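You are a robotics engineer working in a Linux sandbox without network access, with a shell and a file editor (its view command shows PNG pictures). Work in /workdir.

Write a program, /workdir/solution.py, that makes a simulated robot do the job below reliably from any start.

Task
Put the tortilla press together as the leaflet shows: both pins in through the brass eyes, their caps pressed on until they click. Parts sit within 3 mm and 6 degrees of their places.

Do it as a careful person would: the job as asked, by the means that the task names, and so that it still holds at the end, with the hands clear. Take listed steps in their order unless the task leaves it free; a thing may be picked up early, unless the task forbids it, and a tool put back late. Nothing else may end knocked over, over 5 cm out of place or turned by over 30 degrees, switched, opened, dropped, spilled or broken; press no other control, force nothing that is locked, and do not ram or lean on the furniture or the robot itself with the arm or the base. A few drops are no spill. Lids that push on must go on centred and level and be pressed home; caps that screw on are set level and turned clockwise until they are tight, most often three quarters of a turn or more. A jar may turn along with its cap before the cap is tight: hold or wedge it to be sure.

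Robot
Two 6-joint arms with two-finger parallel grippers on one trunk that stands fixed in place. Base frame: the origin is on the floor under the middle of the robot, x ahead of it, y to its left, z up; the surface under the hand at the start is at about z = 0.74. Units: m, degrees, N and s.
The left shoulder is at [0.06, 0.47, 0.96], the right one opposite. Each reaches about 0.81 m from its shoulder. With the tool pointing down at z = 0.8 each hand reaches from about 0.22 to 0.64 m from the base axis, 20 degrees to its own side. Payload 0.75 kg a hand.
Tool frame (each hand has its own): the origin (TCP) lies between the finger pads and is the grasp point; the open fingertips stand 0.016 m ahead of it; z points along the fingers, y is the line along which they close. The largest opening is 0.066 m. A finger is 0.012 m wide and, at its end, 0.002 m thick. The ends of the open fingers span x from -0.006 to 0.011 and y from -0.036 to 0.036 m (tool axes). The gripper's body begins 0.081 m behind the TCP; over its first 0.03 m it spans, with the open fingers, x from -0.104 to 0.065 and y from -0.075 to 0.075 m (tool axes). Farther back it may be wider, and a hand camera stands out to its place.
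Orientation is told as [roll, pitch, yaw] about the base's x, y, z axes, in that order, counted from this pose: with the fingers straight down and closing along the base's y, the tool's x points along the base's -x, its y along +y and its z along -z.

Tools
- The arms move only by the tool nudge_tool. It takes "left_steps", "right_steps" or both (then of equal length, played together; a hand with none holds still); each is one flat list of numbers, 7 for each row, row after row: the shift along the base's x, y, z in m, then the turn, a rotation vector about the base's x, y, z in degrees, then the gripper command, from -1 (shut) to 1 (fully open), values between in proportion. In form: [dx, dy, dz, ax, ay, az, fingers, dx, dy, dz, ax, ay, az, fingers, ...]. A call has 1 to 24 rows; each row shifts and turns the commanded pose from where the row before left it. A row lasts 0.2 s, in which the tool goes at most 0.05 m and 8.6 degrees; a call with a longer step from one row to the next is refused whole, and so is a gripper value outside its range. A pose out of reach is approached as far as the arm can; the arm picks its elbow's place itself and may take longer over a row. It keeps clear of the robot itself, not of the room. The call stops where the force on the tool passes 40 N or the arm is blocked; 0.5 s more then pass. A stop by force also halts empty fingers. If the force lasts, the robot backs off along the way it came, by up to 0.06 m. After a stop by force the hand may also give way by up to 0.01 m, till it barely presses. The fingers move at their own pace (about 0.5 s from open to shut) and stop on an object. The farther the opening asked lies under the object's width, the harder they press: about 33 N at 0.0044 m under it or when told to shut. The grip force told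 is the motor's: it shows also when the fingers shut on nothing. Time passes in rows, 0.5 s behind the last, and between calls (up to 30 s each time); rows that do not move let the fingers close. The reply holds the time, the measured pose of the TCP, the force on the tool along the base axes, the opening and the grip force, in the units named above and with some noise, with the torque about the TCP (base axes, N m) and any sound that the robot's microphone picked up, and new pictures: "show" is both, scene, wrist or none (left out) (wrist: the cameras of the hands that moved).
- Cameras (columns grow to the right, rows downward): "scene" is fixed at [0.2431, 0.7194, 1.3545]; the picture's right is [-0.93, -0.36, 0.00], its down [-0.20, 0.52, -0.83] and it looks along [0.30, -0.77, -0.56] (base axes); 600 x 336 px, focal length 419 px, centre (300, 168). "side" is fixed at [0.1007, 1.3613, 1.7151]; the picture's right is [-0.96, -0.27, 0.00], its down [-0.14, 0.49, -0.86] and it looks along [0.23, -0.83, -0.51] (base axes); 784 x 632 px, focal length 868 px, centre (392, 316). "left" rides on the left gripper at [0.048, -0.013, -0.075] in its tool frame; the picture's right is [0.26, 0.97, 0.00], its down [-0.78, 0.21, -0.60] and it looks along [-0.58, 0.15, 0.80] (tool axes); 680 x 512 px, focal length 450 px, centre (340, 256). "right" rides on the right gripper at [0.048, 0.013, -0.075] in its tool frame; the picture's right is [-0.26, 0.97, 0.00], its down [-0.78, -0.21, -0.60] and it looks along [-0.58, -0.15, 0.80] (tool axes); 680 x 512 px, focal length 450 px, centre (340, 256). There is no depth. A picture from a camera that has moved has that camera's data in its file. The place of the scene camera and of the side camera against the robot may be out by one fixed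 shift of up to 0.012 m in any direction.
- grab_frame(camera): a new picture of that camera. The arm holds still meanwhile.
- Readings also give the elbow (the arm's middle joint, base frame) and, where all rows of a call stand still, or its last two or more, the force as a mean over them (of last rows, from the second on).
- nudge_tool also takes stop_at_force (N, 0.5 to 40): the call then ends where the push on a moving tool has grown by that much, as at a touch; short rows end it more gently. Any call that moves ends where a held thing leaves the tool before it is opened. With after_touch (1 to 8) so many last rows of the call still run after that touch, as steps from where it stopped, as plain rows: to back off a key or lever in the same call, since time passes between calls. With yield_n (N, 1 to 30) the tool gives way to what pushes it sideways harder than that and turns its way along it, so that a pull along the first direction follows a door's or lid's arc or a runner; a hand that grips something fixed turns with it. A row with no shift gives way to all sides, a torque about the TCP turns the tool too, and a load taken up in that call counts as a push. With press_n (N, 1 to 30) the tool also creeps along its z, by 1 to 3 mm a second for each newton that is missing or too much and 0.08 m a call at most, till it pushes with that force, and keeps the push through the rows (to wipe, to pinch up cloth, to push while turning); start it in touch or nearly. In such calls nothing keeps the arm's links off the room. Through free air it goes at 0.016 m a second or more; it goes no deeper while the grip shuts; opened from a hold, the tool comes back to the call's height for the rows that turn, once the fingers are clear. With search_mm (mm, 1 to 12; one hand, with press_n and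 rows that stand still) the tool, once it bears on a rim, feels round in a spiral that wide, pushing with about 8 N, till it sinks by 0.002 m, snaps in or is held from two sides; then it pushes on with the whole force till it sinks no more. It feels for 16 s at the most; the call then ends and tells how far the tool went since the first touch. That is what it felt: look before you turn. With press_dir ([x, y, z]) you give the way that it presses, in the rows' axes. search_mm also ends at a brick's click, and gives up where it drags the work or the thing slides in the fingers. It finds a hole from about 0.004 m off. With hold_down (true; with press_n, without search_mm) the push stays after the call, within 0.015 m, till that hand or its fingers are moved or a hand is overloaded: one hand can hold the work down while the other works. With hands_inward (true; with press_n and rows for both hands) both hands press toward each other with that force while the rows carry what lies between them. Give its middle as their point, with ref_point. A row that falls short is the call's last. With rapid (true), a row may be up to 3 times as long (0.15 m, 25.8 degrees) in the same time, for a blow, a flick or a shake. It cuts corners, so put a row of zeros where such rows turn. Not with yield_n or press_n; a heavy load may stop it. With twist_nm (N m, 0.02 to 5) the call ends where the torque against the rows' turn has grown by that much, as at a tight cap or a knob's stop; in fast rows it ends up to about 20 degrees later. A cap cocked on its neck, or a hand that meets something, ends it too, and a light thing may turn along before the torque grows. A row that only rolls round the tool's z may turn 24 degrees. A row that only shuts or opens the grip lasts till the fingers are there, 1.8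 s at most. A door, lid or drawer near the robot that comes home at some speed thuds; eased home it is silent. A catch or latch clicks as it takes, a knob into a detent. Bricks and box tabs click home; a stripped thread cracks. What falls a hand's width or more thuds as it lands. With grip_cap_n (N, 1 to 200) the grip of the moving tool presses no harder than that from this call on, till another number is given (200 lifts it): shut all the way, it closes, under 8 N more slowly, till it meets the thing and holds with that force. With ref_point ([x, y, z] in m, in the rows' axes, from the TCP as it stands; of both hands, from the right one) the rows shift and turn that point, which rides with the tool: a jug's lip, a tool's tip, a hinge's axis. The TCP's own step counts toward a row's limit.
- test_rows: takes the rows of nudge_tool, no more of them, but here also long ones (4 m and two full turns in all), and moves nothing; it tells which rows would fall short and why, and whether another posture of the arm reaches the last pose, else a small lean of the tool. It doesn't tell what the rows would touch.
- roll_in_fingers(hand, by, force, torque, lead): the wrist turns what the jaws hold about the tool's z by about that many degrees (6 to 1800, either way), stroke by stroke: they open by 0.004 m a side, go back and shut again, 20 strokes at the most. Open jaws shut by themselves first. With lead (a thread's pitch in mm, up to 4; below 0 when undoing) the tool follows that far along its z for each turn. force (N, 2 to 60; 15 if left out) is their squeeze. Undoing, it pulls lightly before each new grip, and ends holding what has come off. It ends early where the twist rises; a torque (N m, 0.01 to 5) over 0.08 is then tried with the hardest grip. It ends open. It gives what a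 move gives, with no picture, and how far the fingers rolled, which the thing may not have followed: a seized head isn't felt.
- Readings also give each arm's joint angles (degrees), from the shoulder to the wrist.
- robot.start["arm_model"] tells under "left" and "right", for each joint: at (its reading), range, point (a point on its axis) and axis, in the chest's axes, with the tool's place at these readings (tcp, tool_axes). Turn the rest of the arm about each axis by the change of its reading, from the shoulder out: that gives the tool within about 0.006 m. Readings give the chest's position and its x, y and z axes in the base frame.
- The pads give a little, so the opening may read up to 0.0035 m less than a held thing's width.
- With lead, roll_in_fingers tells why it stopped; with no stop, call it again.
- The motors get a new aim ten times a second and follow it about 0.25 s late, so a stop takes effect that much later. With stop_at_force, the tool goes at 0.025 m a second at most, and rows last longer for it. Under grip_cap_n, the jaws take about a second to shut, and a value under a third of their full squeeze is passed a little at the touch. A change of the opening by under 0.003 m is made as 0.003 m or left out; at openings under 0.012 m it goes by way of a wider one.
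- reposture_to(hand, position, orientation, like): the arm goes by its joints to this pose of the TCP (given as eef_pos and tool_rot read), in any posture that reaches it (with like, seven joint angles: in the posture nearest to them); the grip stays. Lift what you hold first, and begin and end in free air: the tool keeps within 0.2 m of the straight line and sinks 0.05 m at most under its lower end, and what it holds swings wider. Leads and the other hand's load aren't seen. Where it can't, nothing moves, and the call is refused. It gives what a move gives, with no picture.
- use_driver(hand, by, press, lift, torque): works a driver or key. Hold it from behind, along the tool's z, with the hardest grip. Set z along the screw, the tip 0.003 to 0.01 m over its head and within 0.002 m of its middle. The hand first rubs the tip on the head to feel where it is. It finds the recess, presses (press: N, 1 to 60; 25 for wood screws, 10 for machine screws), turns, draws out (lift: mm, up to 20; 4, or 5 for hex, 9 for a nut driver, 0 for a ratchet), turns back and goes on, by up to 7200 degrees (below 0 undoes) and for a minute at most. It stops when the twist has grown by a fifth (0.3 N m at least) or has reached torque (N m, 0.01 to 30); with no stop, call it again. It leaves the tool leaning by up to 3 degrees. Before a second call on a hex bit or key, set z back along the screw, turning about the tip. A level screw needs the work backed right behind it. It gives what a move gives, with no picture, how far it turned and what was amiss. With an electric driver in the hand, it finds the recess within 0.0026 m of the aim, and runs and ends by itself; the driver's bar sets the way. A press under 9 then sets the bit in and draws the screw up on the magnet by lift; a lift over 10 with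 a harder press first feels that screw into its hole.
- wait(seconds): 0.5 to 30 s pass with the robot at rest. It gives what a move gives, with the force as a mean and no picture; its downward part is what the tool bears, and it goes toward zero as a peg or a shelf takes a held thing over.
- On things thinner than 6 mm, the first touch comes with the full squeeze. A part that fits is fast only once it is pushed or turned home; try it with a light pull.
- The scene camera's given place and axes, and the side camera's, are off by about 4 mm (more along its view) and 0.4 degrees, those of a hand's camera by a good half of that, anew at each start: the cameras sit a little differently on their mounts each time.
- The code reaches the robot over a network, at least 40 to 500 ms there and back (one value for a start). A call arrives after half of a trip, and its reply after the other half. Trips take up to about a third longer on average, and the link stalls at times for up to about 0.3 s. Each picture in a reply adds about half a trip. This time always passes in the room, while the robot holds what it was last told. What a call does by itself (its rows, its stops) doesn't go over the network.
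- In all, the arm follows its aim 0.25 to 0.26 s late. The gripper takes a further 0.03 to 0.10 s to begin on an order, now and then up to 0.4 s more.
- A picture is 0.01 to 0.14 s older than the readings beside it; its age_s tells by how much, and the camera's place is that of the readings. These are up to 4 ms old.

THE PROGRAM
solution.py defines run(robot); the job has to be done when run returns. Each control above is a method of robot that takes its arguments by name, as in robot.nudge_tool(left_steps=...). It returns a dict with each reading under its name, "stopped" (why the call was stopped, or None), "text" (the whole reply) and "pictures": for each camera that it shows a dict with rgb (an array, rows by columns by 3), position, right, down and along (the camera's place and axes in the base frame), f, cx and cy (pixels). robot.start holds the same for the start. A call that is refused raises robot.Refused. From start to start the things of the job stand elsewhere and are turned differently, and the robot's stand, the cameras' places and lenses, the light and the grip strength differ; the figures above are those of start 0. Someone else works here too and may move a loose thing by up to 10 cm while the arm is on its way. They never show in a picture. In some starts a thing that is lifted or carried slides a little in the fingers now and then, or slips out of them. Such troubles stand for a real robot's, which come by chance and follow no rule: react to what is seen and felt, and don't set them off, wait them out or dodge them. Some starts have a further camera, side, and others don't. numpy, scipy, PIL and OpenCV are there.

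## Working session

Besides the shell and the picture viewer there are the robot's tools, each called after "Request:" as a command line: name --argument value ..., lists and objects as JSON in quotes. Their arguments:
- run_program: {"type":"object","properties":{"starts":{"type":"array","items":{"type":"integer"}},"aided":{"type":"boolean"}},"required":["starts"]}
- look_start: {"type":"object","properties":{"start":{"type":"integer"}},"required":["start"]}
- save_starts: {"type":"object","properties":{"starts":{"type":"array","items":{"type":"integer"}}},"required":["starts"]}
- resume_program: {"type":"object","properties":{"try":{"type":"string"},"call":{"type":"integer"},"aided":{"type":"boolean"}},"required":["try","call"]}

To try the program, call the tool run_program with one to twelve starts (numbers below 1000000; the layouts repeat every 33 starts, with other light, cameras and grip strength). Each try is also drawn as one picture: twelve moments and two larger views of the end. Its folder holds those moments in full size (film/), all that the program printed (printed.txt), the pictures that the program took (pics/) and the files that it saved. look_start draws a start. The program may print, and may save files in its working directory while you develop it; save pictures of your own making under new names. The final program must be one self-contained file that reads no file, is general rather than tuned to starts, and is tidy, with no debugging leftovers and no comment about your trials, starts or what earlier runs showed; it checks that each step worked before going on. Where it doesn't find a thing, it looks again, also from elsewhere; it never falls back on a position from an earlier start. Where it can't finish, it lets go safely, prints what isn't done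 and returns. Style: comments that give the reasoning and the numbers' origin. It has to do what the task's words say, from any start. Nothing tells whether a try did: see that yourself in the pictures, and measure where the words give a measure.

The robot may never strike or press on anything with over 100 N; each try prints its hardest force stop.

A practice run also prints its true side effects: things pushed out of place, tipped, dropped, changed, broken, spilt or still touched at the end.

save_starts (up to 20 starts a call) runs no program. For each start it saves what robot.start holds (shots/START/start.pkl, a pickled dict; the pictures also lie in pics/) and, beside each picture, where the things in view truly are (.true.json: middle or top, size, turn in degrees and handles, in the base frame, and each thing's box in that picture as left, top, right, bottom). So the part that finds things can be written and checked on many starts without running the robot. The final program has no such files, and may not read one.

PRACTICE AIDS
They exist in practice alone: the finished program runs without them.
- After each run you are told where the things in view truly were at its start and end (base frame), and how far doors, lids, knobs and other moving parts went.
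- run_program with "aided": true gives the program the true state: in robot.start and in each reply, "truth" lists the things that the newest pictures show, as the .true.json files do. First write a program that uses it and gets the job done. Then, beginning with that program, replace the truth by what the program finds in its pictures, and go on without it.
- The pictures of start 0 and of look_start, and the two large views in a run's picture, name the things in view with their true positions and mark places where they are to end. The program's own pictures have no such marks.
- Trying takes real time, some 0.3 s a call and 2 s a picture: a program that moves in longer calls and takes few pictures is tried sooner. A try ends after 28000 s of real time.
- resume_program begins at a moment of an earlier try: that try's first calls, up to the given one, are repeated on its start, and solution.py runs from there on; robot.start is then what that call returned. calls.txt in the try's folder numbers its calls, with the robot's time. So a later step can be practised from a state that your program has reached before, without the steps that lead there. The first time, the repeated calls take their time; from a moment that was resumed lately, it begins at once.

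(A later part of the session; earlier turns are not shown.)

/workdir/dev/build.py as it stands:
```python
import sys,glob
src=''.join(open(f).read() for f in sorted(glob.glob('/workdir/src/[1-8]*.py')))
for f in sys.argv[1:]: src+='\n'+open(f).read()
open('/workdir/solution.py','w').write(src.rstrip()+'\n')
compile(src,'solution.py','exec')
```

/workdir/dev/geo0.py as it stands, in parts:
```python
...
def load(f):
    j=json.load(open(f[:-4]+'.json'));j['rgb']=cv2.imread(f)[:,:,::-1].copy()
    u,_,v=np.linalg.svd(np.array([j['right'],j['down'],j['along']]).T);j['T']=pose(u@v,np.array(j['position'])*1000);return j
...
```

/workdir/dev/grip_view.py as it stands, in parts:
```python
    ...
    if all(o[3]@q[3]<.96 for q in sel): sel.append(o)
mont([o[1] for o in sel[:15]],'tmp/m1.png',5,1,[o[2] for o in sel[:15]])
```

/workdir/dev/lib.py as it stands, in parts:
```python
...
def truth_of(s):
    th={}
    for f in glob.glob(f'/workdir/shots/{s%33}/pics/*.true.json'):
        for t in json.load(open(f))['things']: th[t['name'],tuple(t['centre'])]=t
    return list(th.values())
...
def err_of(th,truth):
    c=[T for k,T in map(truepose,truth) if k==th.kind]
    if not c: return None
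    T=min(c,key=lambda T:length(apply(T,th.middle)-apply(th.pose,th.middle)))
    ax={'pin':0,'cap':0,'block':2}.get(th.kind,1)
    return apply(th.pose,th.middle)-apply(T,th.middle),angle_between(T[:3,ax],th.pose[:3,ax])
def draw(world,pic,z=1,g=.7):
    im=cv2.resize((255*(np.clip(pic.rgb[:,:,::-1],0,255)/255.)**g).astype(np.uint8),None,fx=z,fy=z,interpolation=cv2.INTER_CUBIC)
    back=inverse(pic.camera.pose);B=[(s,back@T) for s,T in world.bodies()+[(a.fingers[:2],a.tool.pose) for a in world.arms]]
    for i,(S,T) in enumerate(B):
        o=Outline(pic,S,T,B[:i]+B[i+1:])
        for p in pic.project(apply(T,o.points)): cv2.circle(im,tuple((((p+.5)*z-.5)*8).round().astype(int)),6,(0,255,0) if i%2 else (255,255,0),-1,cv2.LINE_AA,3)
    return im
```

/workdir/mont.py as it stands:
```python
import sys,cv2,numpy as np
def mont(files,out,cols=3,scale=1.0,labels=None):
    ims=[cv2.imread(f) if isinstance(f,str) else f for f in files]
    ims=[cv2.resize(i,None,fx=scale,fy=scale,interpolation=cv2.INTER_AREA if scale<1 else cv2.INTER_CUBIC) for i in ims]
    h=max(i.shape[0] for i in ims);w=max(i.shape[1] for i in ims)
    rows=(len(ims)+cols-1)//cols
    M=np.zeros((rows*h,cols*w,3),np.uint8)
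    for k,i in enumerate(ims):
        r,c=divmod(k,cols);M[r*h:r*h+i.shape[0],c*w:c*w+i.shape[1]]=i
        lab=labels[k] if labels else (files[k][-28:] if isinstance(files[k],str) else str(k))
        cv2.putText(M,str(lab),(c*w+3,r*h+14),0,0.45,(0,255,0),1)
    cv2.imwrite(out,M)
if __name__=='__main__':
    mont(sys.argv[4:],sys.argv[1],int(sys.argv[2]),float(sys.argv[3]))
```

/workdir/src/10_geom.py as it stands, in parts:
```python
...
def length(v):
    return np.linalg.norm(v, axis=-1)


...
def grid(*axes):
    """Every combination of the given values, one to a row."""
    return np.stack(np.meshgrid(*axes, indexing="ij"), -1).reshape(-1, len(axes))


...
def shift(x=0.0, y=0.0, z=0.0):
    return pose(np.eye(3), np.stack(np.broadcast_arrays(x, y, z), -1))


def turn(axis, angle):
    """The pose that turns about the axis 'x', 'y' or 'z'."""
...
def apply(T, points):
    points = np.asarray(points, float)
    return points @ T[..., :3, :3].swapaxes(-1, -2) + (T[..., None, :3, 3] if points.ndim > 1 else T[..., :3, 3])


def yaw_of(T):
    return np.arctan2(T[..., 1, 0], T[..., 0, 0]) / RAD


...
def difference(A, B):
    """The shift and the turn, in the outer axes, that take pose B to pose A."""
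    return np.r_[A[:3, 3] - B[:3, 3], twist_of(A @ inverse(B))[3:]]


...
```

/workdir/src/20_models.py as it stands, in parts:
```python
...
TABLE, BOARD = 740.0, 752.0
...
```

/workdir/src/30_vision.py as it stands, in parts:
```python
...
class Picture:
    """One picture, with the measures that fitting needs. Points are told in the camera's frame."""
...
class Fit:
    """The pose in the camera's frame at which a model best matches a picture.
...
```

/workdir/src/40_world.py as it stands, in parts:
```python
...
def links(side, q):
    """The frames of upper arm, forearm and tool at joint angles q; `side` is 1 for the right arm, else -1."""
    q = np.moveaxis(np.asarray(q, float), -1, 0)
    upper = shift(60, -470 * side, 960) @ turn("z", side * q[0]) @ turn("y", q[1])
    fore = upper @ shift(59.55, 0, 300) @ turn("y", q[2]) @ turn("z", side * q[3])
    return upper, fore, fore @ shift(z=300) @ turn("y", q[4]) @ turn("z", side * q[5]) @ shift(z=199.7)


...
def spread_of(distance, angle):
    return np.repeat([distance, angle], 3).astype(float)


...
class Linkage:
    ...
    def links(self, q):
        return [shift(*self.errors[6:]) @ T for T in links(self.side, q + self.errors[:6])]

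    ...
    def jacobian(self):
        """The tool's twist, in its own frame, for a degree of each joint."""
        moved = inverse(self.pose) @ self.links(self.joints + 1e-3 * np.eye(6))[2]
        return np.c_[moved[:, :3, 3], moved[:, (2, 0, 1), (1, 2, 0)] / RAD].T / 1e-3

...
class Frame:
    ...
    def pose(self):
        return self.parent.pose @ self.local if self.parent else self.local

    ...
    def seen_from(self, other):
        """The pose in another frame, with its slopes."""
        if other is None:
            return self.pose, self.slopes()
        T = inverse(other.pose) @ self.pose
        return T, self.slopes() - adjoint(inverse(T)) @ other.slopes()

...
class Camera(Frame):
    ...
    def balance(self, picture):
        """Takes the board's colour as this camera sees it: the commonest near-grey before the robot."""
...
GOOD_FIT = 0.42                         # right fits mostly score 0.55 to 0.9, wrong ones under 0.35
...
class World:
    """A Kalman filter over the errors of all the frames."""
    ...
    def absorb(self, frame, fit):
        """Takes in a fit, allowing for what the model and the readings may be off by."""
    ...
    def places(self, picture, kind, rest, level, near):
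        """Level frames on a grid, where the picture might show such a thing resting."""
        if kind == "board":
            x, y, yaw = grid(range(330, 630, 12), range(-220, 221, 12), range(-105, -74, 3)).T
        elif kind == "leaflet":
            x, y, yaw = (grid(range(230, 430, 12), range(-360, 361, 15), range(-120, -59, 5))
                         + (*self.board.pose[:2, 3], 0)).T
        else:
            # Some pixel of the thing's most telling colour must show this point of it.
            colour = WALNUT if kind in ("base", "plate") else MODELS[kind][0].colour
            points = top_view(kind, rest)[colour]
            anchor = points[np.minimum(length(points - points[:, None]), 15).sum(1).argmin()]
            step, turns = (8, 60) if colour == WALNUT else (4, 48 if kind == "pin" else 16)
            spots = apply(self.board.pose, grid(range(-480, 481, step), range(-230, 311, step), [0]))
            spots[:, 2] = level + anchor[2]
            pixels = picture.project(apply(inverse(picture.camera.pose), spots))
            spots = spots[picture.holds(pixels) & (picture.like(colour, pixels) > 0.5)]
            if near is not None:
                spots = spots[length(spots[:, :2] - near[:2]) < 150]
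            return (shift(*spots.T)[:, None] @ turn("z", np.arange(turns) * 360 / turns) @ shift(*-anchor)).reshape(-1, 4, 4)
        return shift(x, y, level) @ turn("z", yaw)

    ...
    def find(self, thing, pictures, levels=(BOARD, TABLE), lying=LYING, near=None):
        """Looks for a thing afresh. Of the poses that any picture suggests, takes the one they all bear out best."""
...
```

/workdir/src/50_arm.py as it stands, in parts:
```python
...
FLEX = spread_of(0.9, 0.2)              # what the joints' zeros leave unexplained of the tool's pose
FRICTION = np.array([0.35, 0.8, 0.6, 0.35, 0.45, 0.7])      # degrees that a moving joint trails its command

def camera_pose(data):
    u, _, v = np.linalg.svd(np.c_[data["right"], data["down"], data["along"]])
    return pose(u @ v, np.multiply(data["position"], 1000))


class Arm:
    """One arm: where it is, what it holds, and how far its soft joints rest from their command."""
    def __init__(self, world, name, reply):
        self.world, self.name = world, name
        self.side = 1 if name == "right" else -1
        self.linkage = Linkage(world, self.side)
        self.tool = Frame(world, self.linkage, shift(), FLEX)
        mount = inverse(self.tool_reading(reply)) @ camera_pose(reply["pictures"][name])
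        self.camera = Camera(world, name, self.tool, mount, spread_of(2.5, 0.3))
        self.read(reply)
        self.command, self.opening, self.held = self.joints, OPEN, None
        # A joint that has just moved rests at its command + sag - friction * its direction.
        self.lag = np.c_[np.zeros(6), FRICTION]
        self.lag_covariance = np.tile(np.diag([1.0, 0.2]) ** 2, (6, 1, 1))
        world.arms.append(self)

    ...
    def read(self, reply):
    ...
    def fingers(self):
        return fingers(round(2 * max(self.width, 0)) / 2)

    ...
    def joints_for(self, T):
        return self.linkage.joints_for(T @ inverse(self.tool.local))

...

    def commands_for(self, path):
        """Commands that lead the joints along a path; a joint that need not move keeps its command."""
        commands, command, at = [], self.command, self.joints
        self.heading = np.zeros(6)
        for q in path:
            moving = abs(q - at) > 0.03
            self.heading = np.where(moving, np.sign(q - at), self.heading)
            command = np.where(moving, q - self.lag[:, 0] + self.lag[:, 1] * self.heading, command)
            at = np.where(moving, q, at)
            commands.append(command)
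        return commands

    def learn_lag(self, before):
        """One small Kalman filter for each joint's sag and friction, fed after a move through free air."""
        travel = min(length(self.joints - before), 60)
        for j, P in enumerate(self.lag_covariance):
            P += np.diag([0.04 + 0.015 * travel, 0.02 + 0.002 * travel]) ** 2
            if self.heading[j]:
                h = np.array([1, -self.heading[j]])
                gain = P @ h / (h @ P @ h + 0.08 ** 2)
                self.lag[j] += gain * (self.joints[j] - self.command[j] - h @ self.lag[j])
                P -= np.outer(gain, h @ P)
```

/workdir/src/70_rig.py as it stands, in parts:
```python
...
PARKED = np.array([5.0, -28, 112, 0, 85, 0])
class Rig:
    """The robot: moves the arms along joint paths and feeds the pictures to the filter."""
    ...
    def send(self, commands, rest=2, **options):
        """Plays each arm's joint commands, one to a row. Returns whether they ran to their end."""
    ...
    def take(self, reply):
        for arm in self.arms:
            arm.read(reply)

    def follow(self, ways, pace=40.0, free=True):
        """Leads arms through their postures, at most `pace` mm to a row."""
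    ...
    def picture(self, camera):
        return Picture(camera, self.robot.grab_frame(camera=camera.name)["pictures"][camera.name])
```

```bash
cd /workdir && sed -i 's/^FRICTION = np.array(\[0.35, 0.8, 0.6, 0.35, 0.45, 0.7\]) /FRICTION = np.array([0.22, 0.62, 0.38, 0.15, 0.15, 0.25])/' src/50_arm.py && sed -i 's/self.lag = np.c_\[np.zeros(6), FRICTION\]/self.lag = np.c_[SAG, FRICTION]/; s/np.diag(\[1.0, 0.2\]) \*\* 2/np.diag([0.5, 0.08]) ** 2/; s/0.04 + 0.015 \* travel, 0.02 + 0.002 \* travel/0.04 + 0.01 * travel, 0.01 + 0.001 * travel/; s/0.08 \*\* 2)/0.15 ** 2)/' src/50_arm.py && sed -i 's/^FRICTION = /SAG = np.array([0, 0.9, 0.7, -0.2, 0.1, 0])\nFRICTION = /' src/50_arm.py && cat > dev/x_servo.py <<'E'
import pickle,time
def sync(r,a,q):
    T=links(a.side,q)[2];a.command=q
    r.take(r.robot.reposture_to(hand=a.name,position=(T[:3,3]/1000).tolist(),orientation=Rotation.from_matrix(T[:3,:3]*(-1,1,-1)).as_euler('xyz',degrees=True).tolist()))
def run(robot):
    r=Rig(robot);L,R=r.arms
    r.follow({a:[a.joints+(0,-10,4,0,0,0),PARKED] for a in r.arms})
    log=[];rng=np.random.default_rng(0)
    for tgt in((540,130,950),(380,160,930)):
        T0={a:shift(tgt[0],-a.side*tgt[1],tgt[2])@turn('z',a.side*70)@turn('y',145) for a in r.arms}
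        r.follow({a:[a.joints_for(T0[a])] for a in r.arms})
        for a in r.arms: sync(r,a,a.joints_for(T0[a]))
        for i in range(36):
            v=i%6;G={a:shift(*rng.normal(0,2.5,3))@T0[a] for a in r.arms};errs={a:[] for a in r.arms}
            for it in range(6):
                cm={};bef={a:a.joints for a in r.arms}
                for a in r.arms:
                    q=a.joints_for(G[a]);old=a.heading.copy()
                    if v%3==2:
                        W=np.array([1,1,1,.6,.6,.6]);J=a.linkage.jacobian()*W[:,None];e=J@(q-a.joints);best=None
                        for m in itertools.product((0,1),repeat=6):
                            m=np.array(m,bool);d=np.zeros(6)
                            if m.any(): d[m]=np.linalg.lstsq(J[:,m],e,rcond=None)[0]
                            c=((e-J@d)**2).sum()+((m*length(J.T)*np.where(d*old>0,.5,1)*[.06,.1,.15,.1,.1,.15])**2).sum()*.5
                            if best is None or c<best[0]: best=c,d
                        q=a.joints+best[1]
                    c=a.commands_for([q])[0]
                    if v%3: c=np.where(a.heading*old>0,a.command+q-a.joints,c)
                    a.old=old
                    cm[a]=[c] if v<3 else list(np.linspace(a.command,c,5)[1:])
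                r.send(cm)
                for a in r.arms: a.learn_lag(bef[a]);a.heading=np.where(a.heading,a.heading,a.old);errs[a].append(np.r_[difference(a.tool.pose,G[a]),a.joints,a.command])
            for a in r.arms: log.append((a.name,tgt,v,np.array(errs[a]),a.lag.copy()))
    pickle.dump(log,open('log.pkl','wb'))
E
python3 dev/build.py dev/x_servo.py
```

```text
(no output)
```

Request:
run_program --starts '[34,40]' --aided true

```text
start 34: the program ran to its end; ended at 692 s after 439 calls; force stops 0; side effects: none; picture: runs/010_start34/film.png
truly, at the start (base frame, m): press base middle [0.523, 0.011, 0.805], turned -91.0 degrees; top plate middle [0.551, 0.272, 0.772], turned 91.0 degrees; brass wear block middle [0.614, -0.315, 0.766], turned 175.0 degrees; walnut lever middle [0.441, -0.119, 0.765], turned -97.0 degrees; red-headed pivot pin middle [0.518, -0.252, 0.762], turned 171.0 degrees; red-headed pivot pin middle [0.443, -0.25, 0.762], turned 171.0 degrees; red pin cap middle [0.384, 0.284, 0.762], turned 173.0 degrees; red pin cap middle [0.382, 0.194, 0.762], turned 173.0 degrees; grey prep board middle [0.498, 0.012, 0.752], turned -91.0 degrees
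truly, at the end (base frame, m): press base middle [0.523, 0.011, 0.805], turned -91.0 degrees; top plate middle [0.551, 0.272, 0.772], turned 91.0 degrees; brass wear block middle [0.614, -0.315, 0.766], turned 175.0 degrees; walnut lever middle [0.441, -0.119, 0.765], turned -97.0 degrees; red-headed pivot pin middle [0.518, -0.252, 0.762], turned 171.0 degrees; red-headed pivot pin middle [0.443, -0.25, 0.762], turned 171.0 degrees; red pin cap middle [0.384, 0.284, 0.762], turned 173.0 degrees; red pin cap middle [0.382, 0.194, 0.762], turned 173.0 degrees; grey prep board middle [0.498, 0.012, 0.752], turned -91.0 degrees; press leaflet middle [0.794, 0.054, 0.873], turned -88.0 degrees

start 40: the program ran to its end; ended at 656 s after 439 calls; force stops 0; side effects: none; picture: runs/010_start40/film.png
truly, at the start (base frame, m): press base middle [0.443, 0.063, 0.805], turned -91.0 degrees; top plate middle [0.448, 0.344, 0.772], turned 72.0 degrees; brass wear block middle [0.529, -0.241, 0.766], turned 104.0 degrees; walnut lever middle [0.304, -0.247, 0.765], turned 9.0 degrees; red-headed pivot pin middle [0.441, -0.199, 0.762], turned 171.0 degrees; red-headed pivot pin middle [0.366, -0.199, 0.762], turned 171.0 degrees; red pin cap middle [0.301, 0.335, 0.762], turned 174.0 degrees; red pin cap middle [0.3, 0.245, 0.762], turned 174.0 degrees; grey prep board middle [0.418, 0.064, 0.752], turned -91.0 degrees; press leaflet middle [0.745, 0.038, 0.873], turned -79.0 degrees
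truly, at the end (base frame, m): press base middle [0.443, 0.063, 0.805], turned -91.0 degrees; top plate middle [0.448, 0.344, 0.772], turned 72.0 degrees; brass wear block middle [0.529, -0.241, 0.766], turned 104.0 degrees; walnut lever middle [0.304, -0.247, 0.765], turned 9.0 degrees; red-headed pivot pin middle [0.441, -0.199, 0.762], turned 171.0 degrees; red-headed pivot pin middle [0.366, -0.199, 0.762], turned 171.0 degrees; red pin cap middle [0.301, 0.335, 0.762], turned 174.0 degrees; red pin cap middle [0.3, 0.245, 0.762], turned 174.0 degrees; grey prep board middle [0.418, 0.064, 0.752], turned -91.0 degrees; press leaflet middle [0.745, 0.038, 0.873], turned -79.0 degrees
```

```bash
cd /workdir; cat > /tmp/t.py <<'E'
exec(open('/workdir/dev/lib.py').read())
log=sum([pickle.load(open(f,'rb')) for f in glob.glob('runs/010_*/log.pkl')],[])
for tg in(540,380):
  for v in range(6):
    E=np.array([l[3] for l in log if l[2]==v and l[1][0]==tg]);e=length(E[...,:3]);print(tg,v,'med',np.median(e,0),'p90',np.percentile(e,90,axis=0),'best',np.percentile(e.min(1),[50,90]),'ang %.2f'%np.median(length(E[:,-1,3:6])))
  print(np.mean([l[4].T for l in log if l[1][0]==tg],0))
print(log[20][3],log[22][3])
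E
OMP_NUM_THREADS=1 python3 /tmp/t.py
```

```text
540 0 med [2.06 1.3  0.94 1.04 1.13 1.36] p90 [9.85 6.02 3.48 3.   3.15 3.28] best [0.56 1.22] ang 0.29
540 1 med [1.91 1.22 1.45 1.35 1.08 1.11] p90 [3.6  3.64 2.96 2.71 3.67 3.34] best [0.63 1.11] ang 0.27
540 2 med [1.24 0.87 0.91 1.06 0.97 0.65] p90 [1.87 1.98 2.03 1.64 1.76 1.95] best [0.53 0.71] ang 0.66
540 3 med [1.31 1.05 1.37 1.46 1.02 1.2 ] p90 [2.51 1.83 2.78 2.47 1.96 2.12] best [0.51 0.87] ang 0.32
540 4 med [1.3  1.44 1.31 1.31 1.26 1.14] p90 [2.76 2.52 3.08 2.21 2.82 2.18] best [0.68 1.08] ang 0.33
540 5 med [1.68 1.37 1.34 0.97 1.02 0.95] p90 [2.82 2.59 1.97 1.76 1.6  1.92] best [0.56 1.11] ang 0.60
[[-0.02  1.24  0.57 -0.23  0.18 -0.  ]
 [ 0.3   0.77  0.44  0.11  0.1   0.25]]
380 0 med [1.25 1.06 0.95 1.08 0.88 0.76] p90 [3.57 1.92 1.73 2.61 1.62 1.37] best [0.44 0.92] ang 0.29
380 1 med [0.99 0.95 1.17 1.12 1.18 1.16] p90 [2.12 2.1  2.15 2.1  1.77 2.03] best [0.61 1.02] ang 0.28
380 2 med [1.18 0.87 1.08 0.97 0.96 0.9 ] p90 [2.3  1.44 1.7  1.49 1.65 1.55] best [0.5  0.98] ang 0.64
380 3 med [1.29 0.81 1.12 0.93 1.12 1.16] p90 [1.78 1.75 1.73 1.6  1.63 2.02] best [0.53 1.01] ang 0.21
380 4 med [1.17 1.01 1.   1.18 0.98 0.99] p90 [2.34 1.87 1.7  1.63 1.84 1.78] best [0.53 0.85] ang 0.27
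380 5 med [1.33 1.27 1.05 1.03 0.88 0.89] p90 [2.1  2.38 1.82 2.1  1.86 1.83] best [0.62 0.84] ang 0.70
[[-0.04  0.72  0.7  -0.04  0.06 -0.13]
 [ 0.31  0.57  0.46  0.09  0.07  0.18]]
[[ -0.31   0.92   0.15  -0.19  -0.07   0.    28.03  31.01  72.25  28.94  52.81 -54.8   28.5   30.69  70.83  28.71  53.04 -54.15]
 [  0.19  -0.48  -0.35   0.38   0.14  -0.    28.28  31.47  71.32  28.06  53.45 -53.89  28.62  30.92  70.4   28.38  53.28 -53.77]
 [  0.29   0.52  -0.55   0.19   0.07   0.2   28.16  31.27  71.77  28.32  53.07 -54.07  27.88  29.17  71.55  28.88  52.84 -54.37]
 [  0.39  -0.08   1.65  -0.08  -0.38   0.03  28.18  31.02  71.93  28.56  52.77 -54.49  27.88  29.12  71.6   29.17  52.84 -54.71]
 [ -0.51   0.02   1.55  -0.22   0.01  -0.06  28.1   31.04  71.92  28.87  53.12 -54.58  27.88  30.77  70.73  29.22  53.04 -54.21]
 [  1.29  -0.58  -1.85  -0.15   0.12   0.29  28.13  31.57  71.64  28.76  52.83 -54.27  28.52  30.97  70.63  28.8   52.82 -54.05]] [[  0.54   0.7    0.12   0.55  -0.06   0.37  27.38  31.69  71.35  28.12  53.36 -54.59  27.18  30.97  70.63  28.38  53.07 -55.  ]
 [  0.44   0.1    1.02   0.15  -0.12  -0.09  27.26  31.71  71.3   28.8   53.48 -55.41  27.04  31.06  70.63  29.39  53.25 -55.82]
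 [  0.94   0.3    1.12   0.08  -0.23  -0.13  27.21  31.73  71.29  28.9   53.41 -55.6   27.04  31.16  70.63  29.47  53.36 -55.82]
 [ -0.56   0.1   -1.18  -0.17   0.46  -0.34  27.09  31.94  71.37  29.56  53.81 -55.96  27.04  31.27  70.63  29.66  53.59 -55.82]
 [  0.14  -0.2   -1.58  -0.17   0.46  -0.24  27.1   32.09  71.19  29.51  53.78 -55.83  27.04  31.27  70.42  29.59  53.67 -55.66]
 [  0.34  -0.1   -1.48  -0.14   0.38  -0.19  27.11  32.07  71.22  29.43  53.69 -55.77  27.04  31.27  70.04  29.32  54.18 -55.43]]
```

```bash
cd /workdir && python3 - <<'E'
s=open('src/40_world.py').read()
s=s.replace("""            spots = apply(self.board.pose, grid(range(-480, 481, step), range(-230, 311, step), [0]))
""","""            if self.board.known:
                spots = apply(self.board.pose, grid(range(-470, 471, step), range(-230, 311, step), [0]))
            else:
                spots = grid(range(220, 780, step), range(-560, 561, step), [0.0])
""")
open('src/40_world.py','w').write(s)
E
cat > dev/t_find.py <<'E'
exec(open('/workdir/dev/lib.py').read())
cams=sys.argv[1].split(',');vi=int(sys.argv[2]);ims=[]
for s in map(int,sys.argv[3:]):
    st,views,_=pickle.load(open(f'runs/009_start{s}/log.pkl','rb'));w=World();t0=time.time()
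    A={h:Arm(w,h,st) for h in('left','right')}
    C={h:A[h].camera for h in A}
    for c in('scene','side'): C[c]=Camera(w,c,None,camera_pose(st['pictures'][c]),spread_of(8,.4))
    v=views[vi]
    for a in A.values(): a.read(v)
    P=[Picture(C[c],v['pictures'][c]) for c in cams];o=[]
    for p in P: p.camera.balance(p)
    for p in P:
        if p.camera.name in A: o.append('f%.2f'%A[p.camera.name].see_fingers(p).quality)
    tr=truth_of(s)
    for th in w.things:
        t1=time.time()
        ok=w.find(th,P,levels=(TABLE,) if th.kind in('board','leaflet') else (BOARD,TABLE) if w.board.known else (BOARD,));e=err_of(th,tr)
        o.append(f"{th.kind[:4]} "+('MISS' if not ok else ('%.0f/%.0f'%(length(e[0]),e[1]) if e else str((th.pose[:2,3]-w.board.pose[:2,3]).round())+'%.0f'%yaw_of(th.pose))+' '+','.join(f.picture.camera.name[0]+'%.0f'%(f.quality*100) for f in th.fits if f.size>3)))
    print(s,'%.0fs'%(time.time()-t0),' | '.join(o),flush=True);ims+=[draw(w,p) for p in P]
mont(ims[:9],'tmp/m1.png',3,1)
E
cat >> src/50_arm.py <<'E'
E
python3 - <<'E'
s=open('/workdir/src/50_arm.py').read()
s=s.replace('''    def commands_for(self, path):''','''    def see_fingers(self, picture):
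        """The fingers' outline tells how the camera sits on the hand."""
        T, H = self.tool.seen_from(self.camera)
        fit = Fit(picture, self.fingers[:2], T, H @ self.world.covariance @ H.T, [])
        if fit.quality > GOOD_FIT:
            self.world.absorb(self.tool, fit)
        return fit

    def commands_for(self, path):''')
open('/workdir/src/50_arm.py','w').write(s)
E
OMP_NUM_THREADS=1 python3 dev/t_find.py scene,left,right 0 35 39 44 46 54 55 56 42
```

```text
35 9s f0.69 | f0.69 | base MISS | plat MISS | boar 9/0 r43,s57,l51 | leve 11/180 s86,r66 | leaf [360.   4.]-102 l66,s76,r46 | bloc MISS | pin 4/1 r49 | pin MISS | cap 6/0 l50,s46 | cap 9/6 s46
39 10s f0.65 | f0.70 | base MISS | plat MISS | boar 8/3 r60,s40,l32 | leve 7/2 r70,l64 | leaf [340.  -6.]-95 s77,l53,r58 | bloc MISS | pin MISS | pin MISS | cap MISS | cap MISS
44 6s f0.60 | f0.67 | base MISS | plat MISS | boar MISS | leve 366/85 l47,s31,r57 | leaf MISS | bloc MISS | pin MISS | pin MISS | cap MISS | cap MISS
46 9s f0.66 | f0.76 | base MISS | plat MISS | boar 9/1 r46,s35,l43 | leve 10/1 s76,r74 | leaf [329. -90.]-95 s74,l94,r64 | bloc 8/89 s58 | pin MISS | pin MISS | cap 7/2 s48,l61 | cap 206/120 l59
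54 10s f0.84 | f0.74 | base MISS | plat MISS | boar 1/0 r44,s34,l35 | leve MISS | leaf [350. -65.]-82 s55,r75 | bloc 44/119 r59,s21 | pin 28/2 r44,s23 | pin MISS | cap MISS | cap MISS
55 11s f0.69 | f0.67 | base MISS | plat MISS | boar 12/2 r49,s39,l31 | leve 5/180 r69,s81 | leaf [346.  50.]-102 s74,l81,r58 | bloc 2/0 s58,r46 | pin 4/1 s58,r43 | pin 4/0 s55,r48 | cap 2/1 l50,s28 | cap 218/118 l55
56 9s f0.73 | f0.69 | base MISS | plat MISS | boar 9/3 r69,s32,l35 | leve 7/1 r70,s50 | leaf [338.  46.]-92 s69,l69,r59 | bloc 11/8 r70,s20 | pin 4/1 r49,s36 | pin MISS | cap 209/99 s53,l43 | cap 194/90 s61,l41
42 10s f0.78 | f0.83 | base MISS | plat MISS | boar 11/2 r56,s29,l21 | leve 13/180 l89,s72,r47 | leaf [334. -65.]-95 s75,l88,r60 | bloc MISS | pin MISS | pin MISS | cap MISS | cap MISS
```

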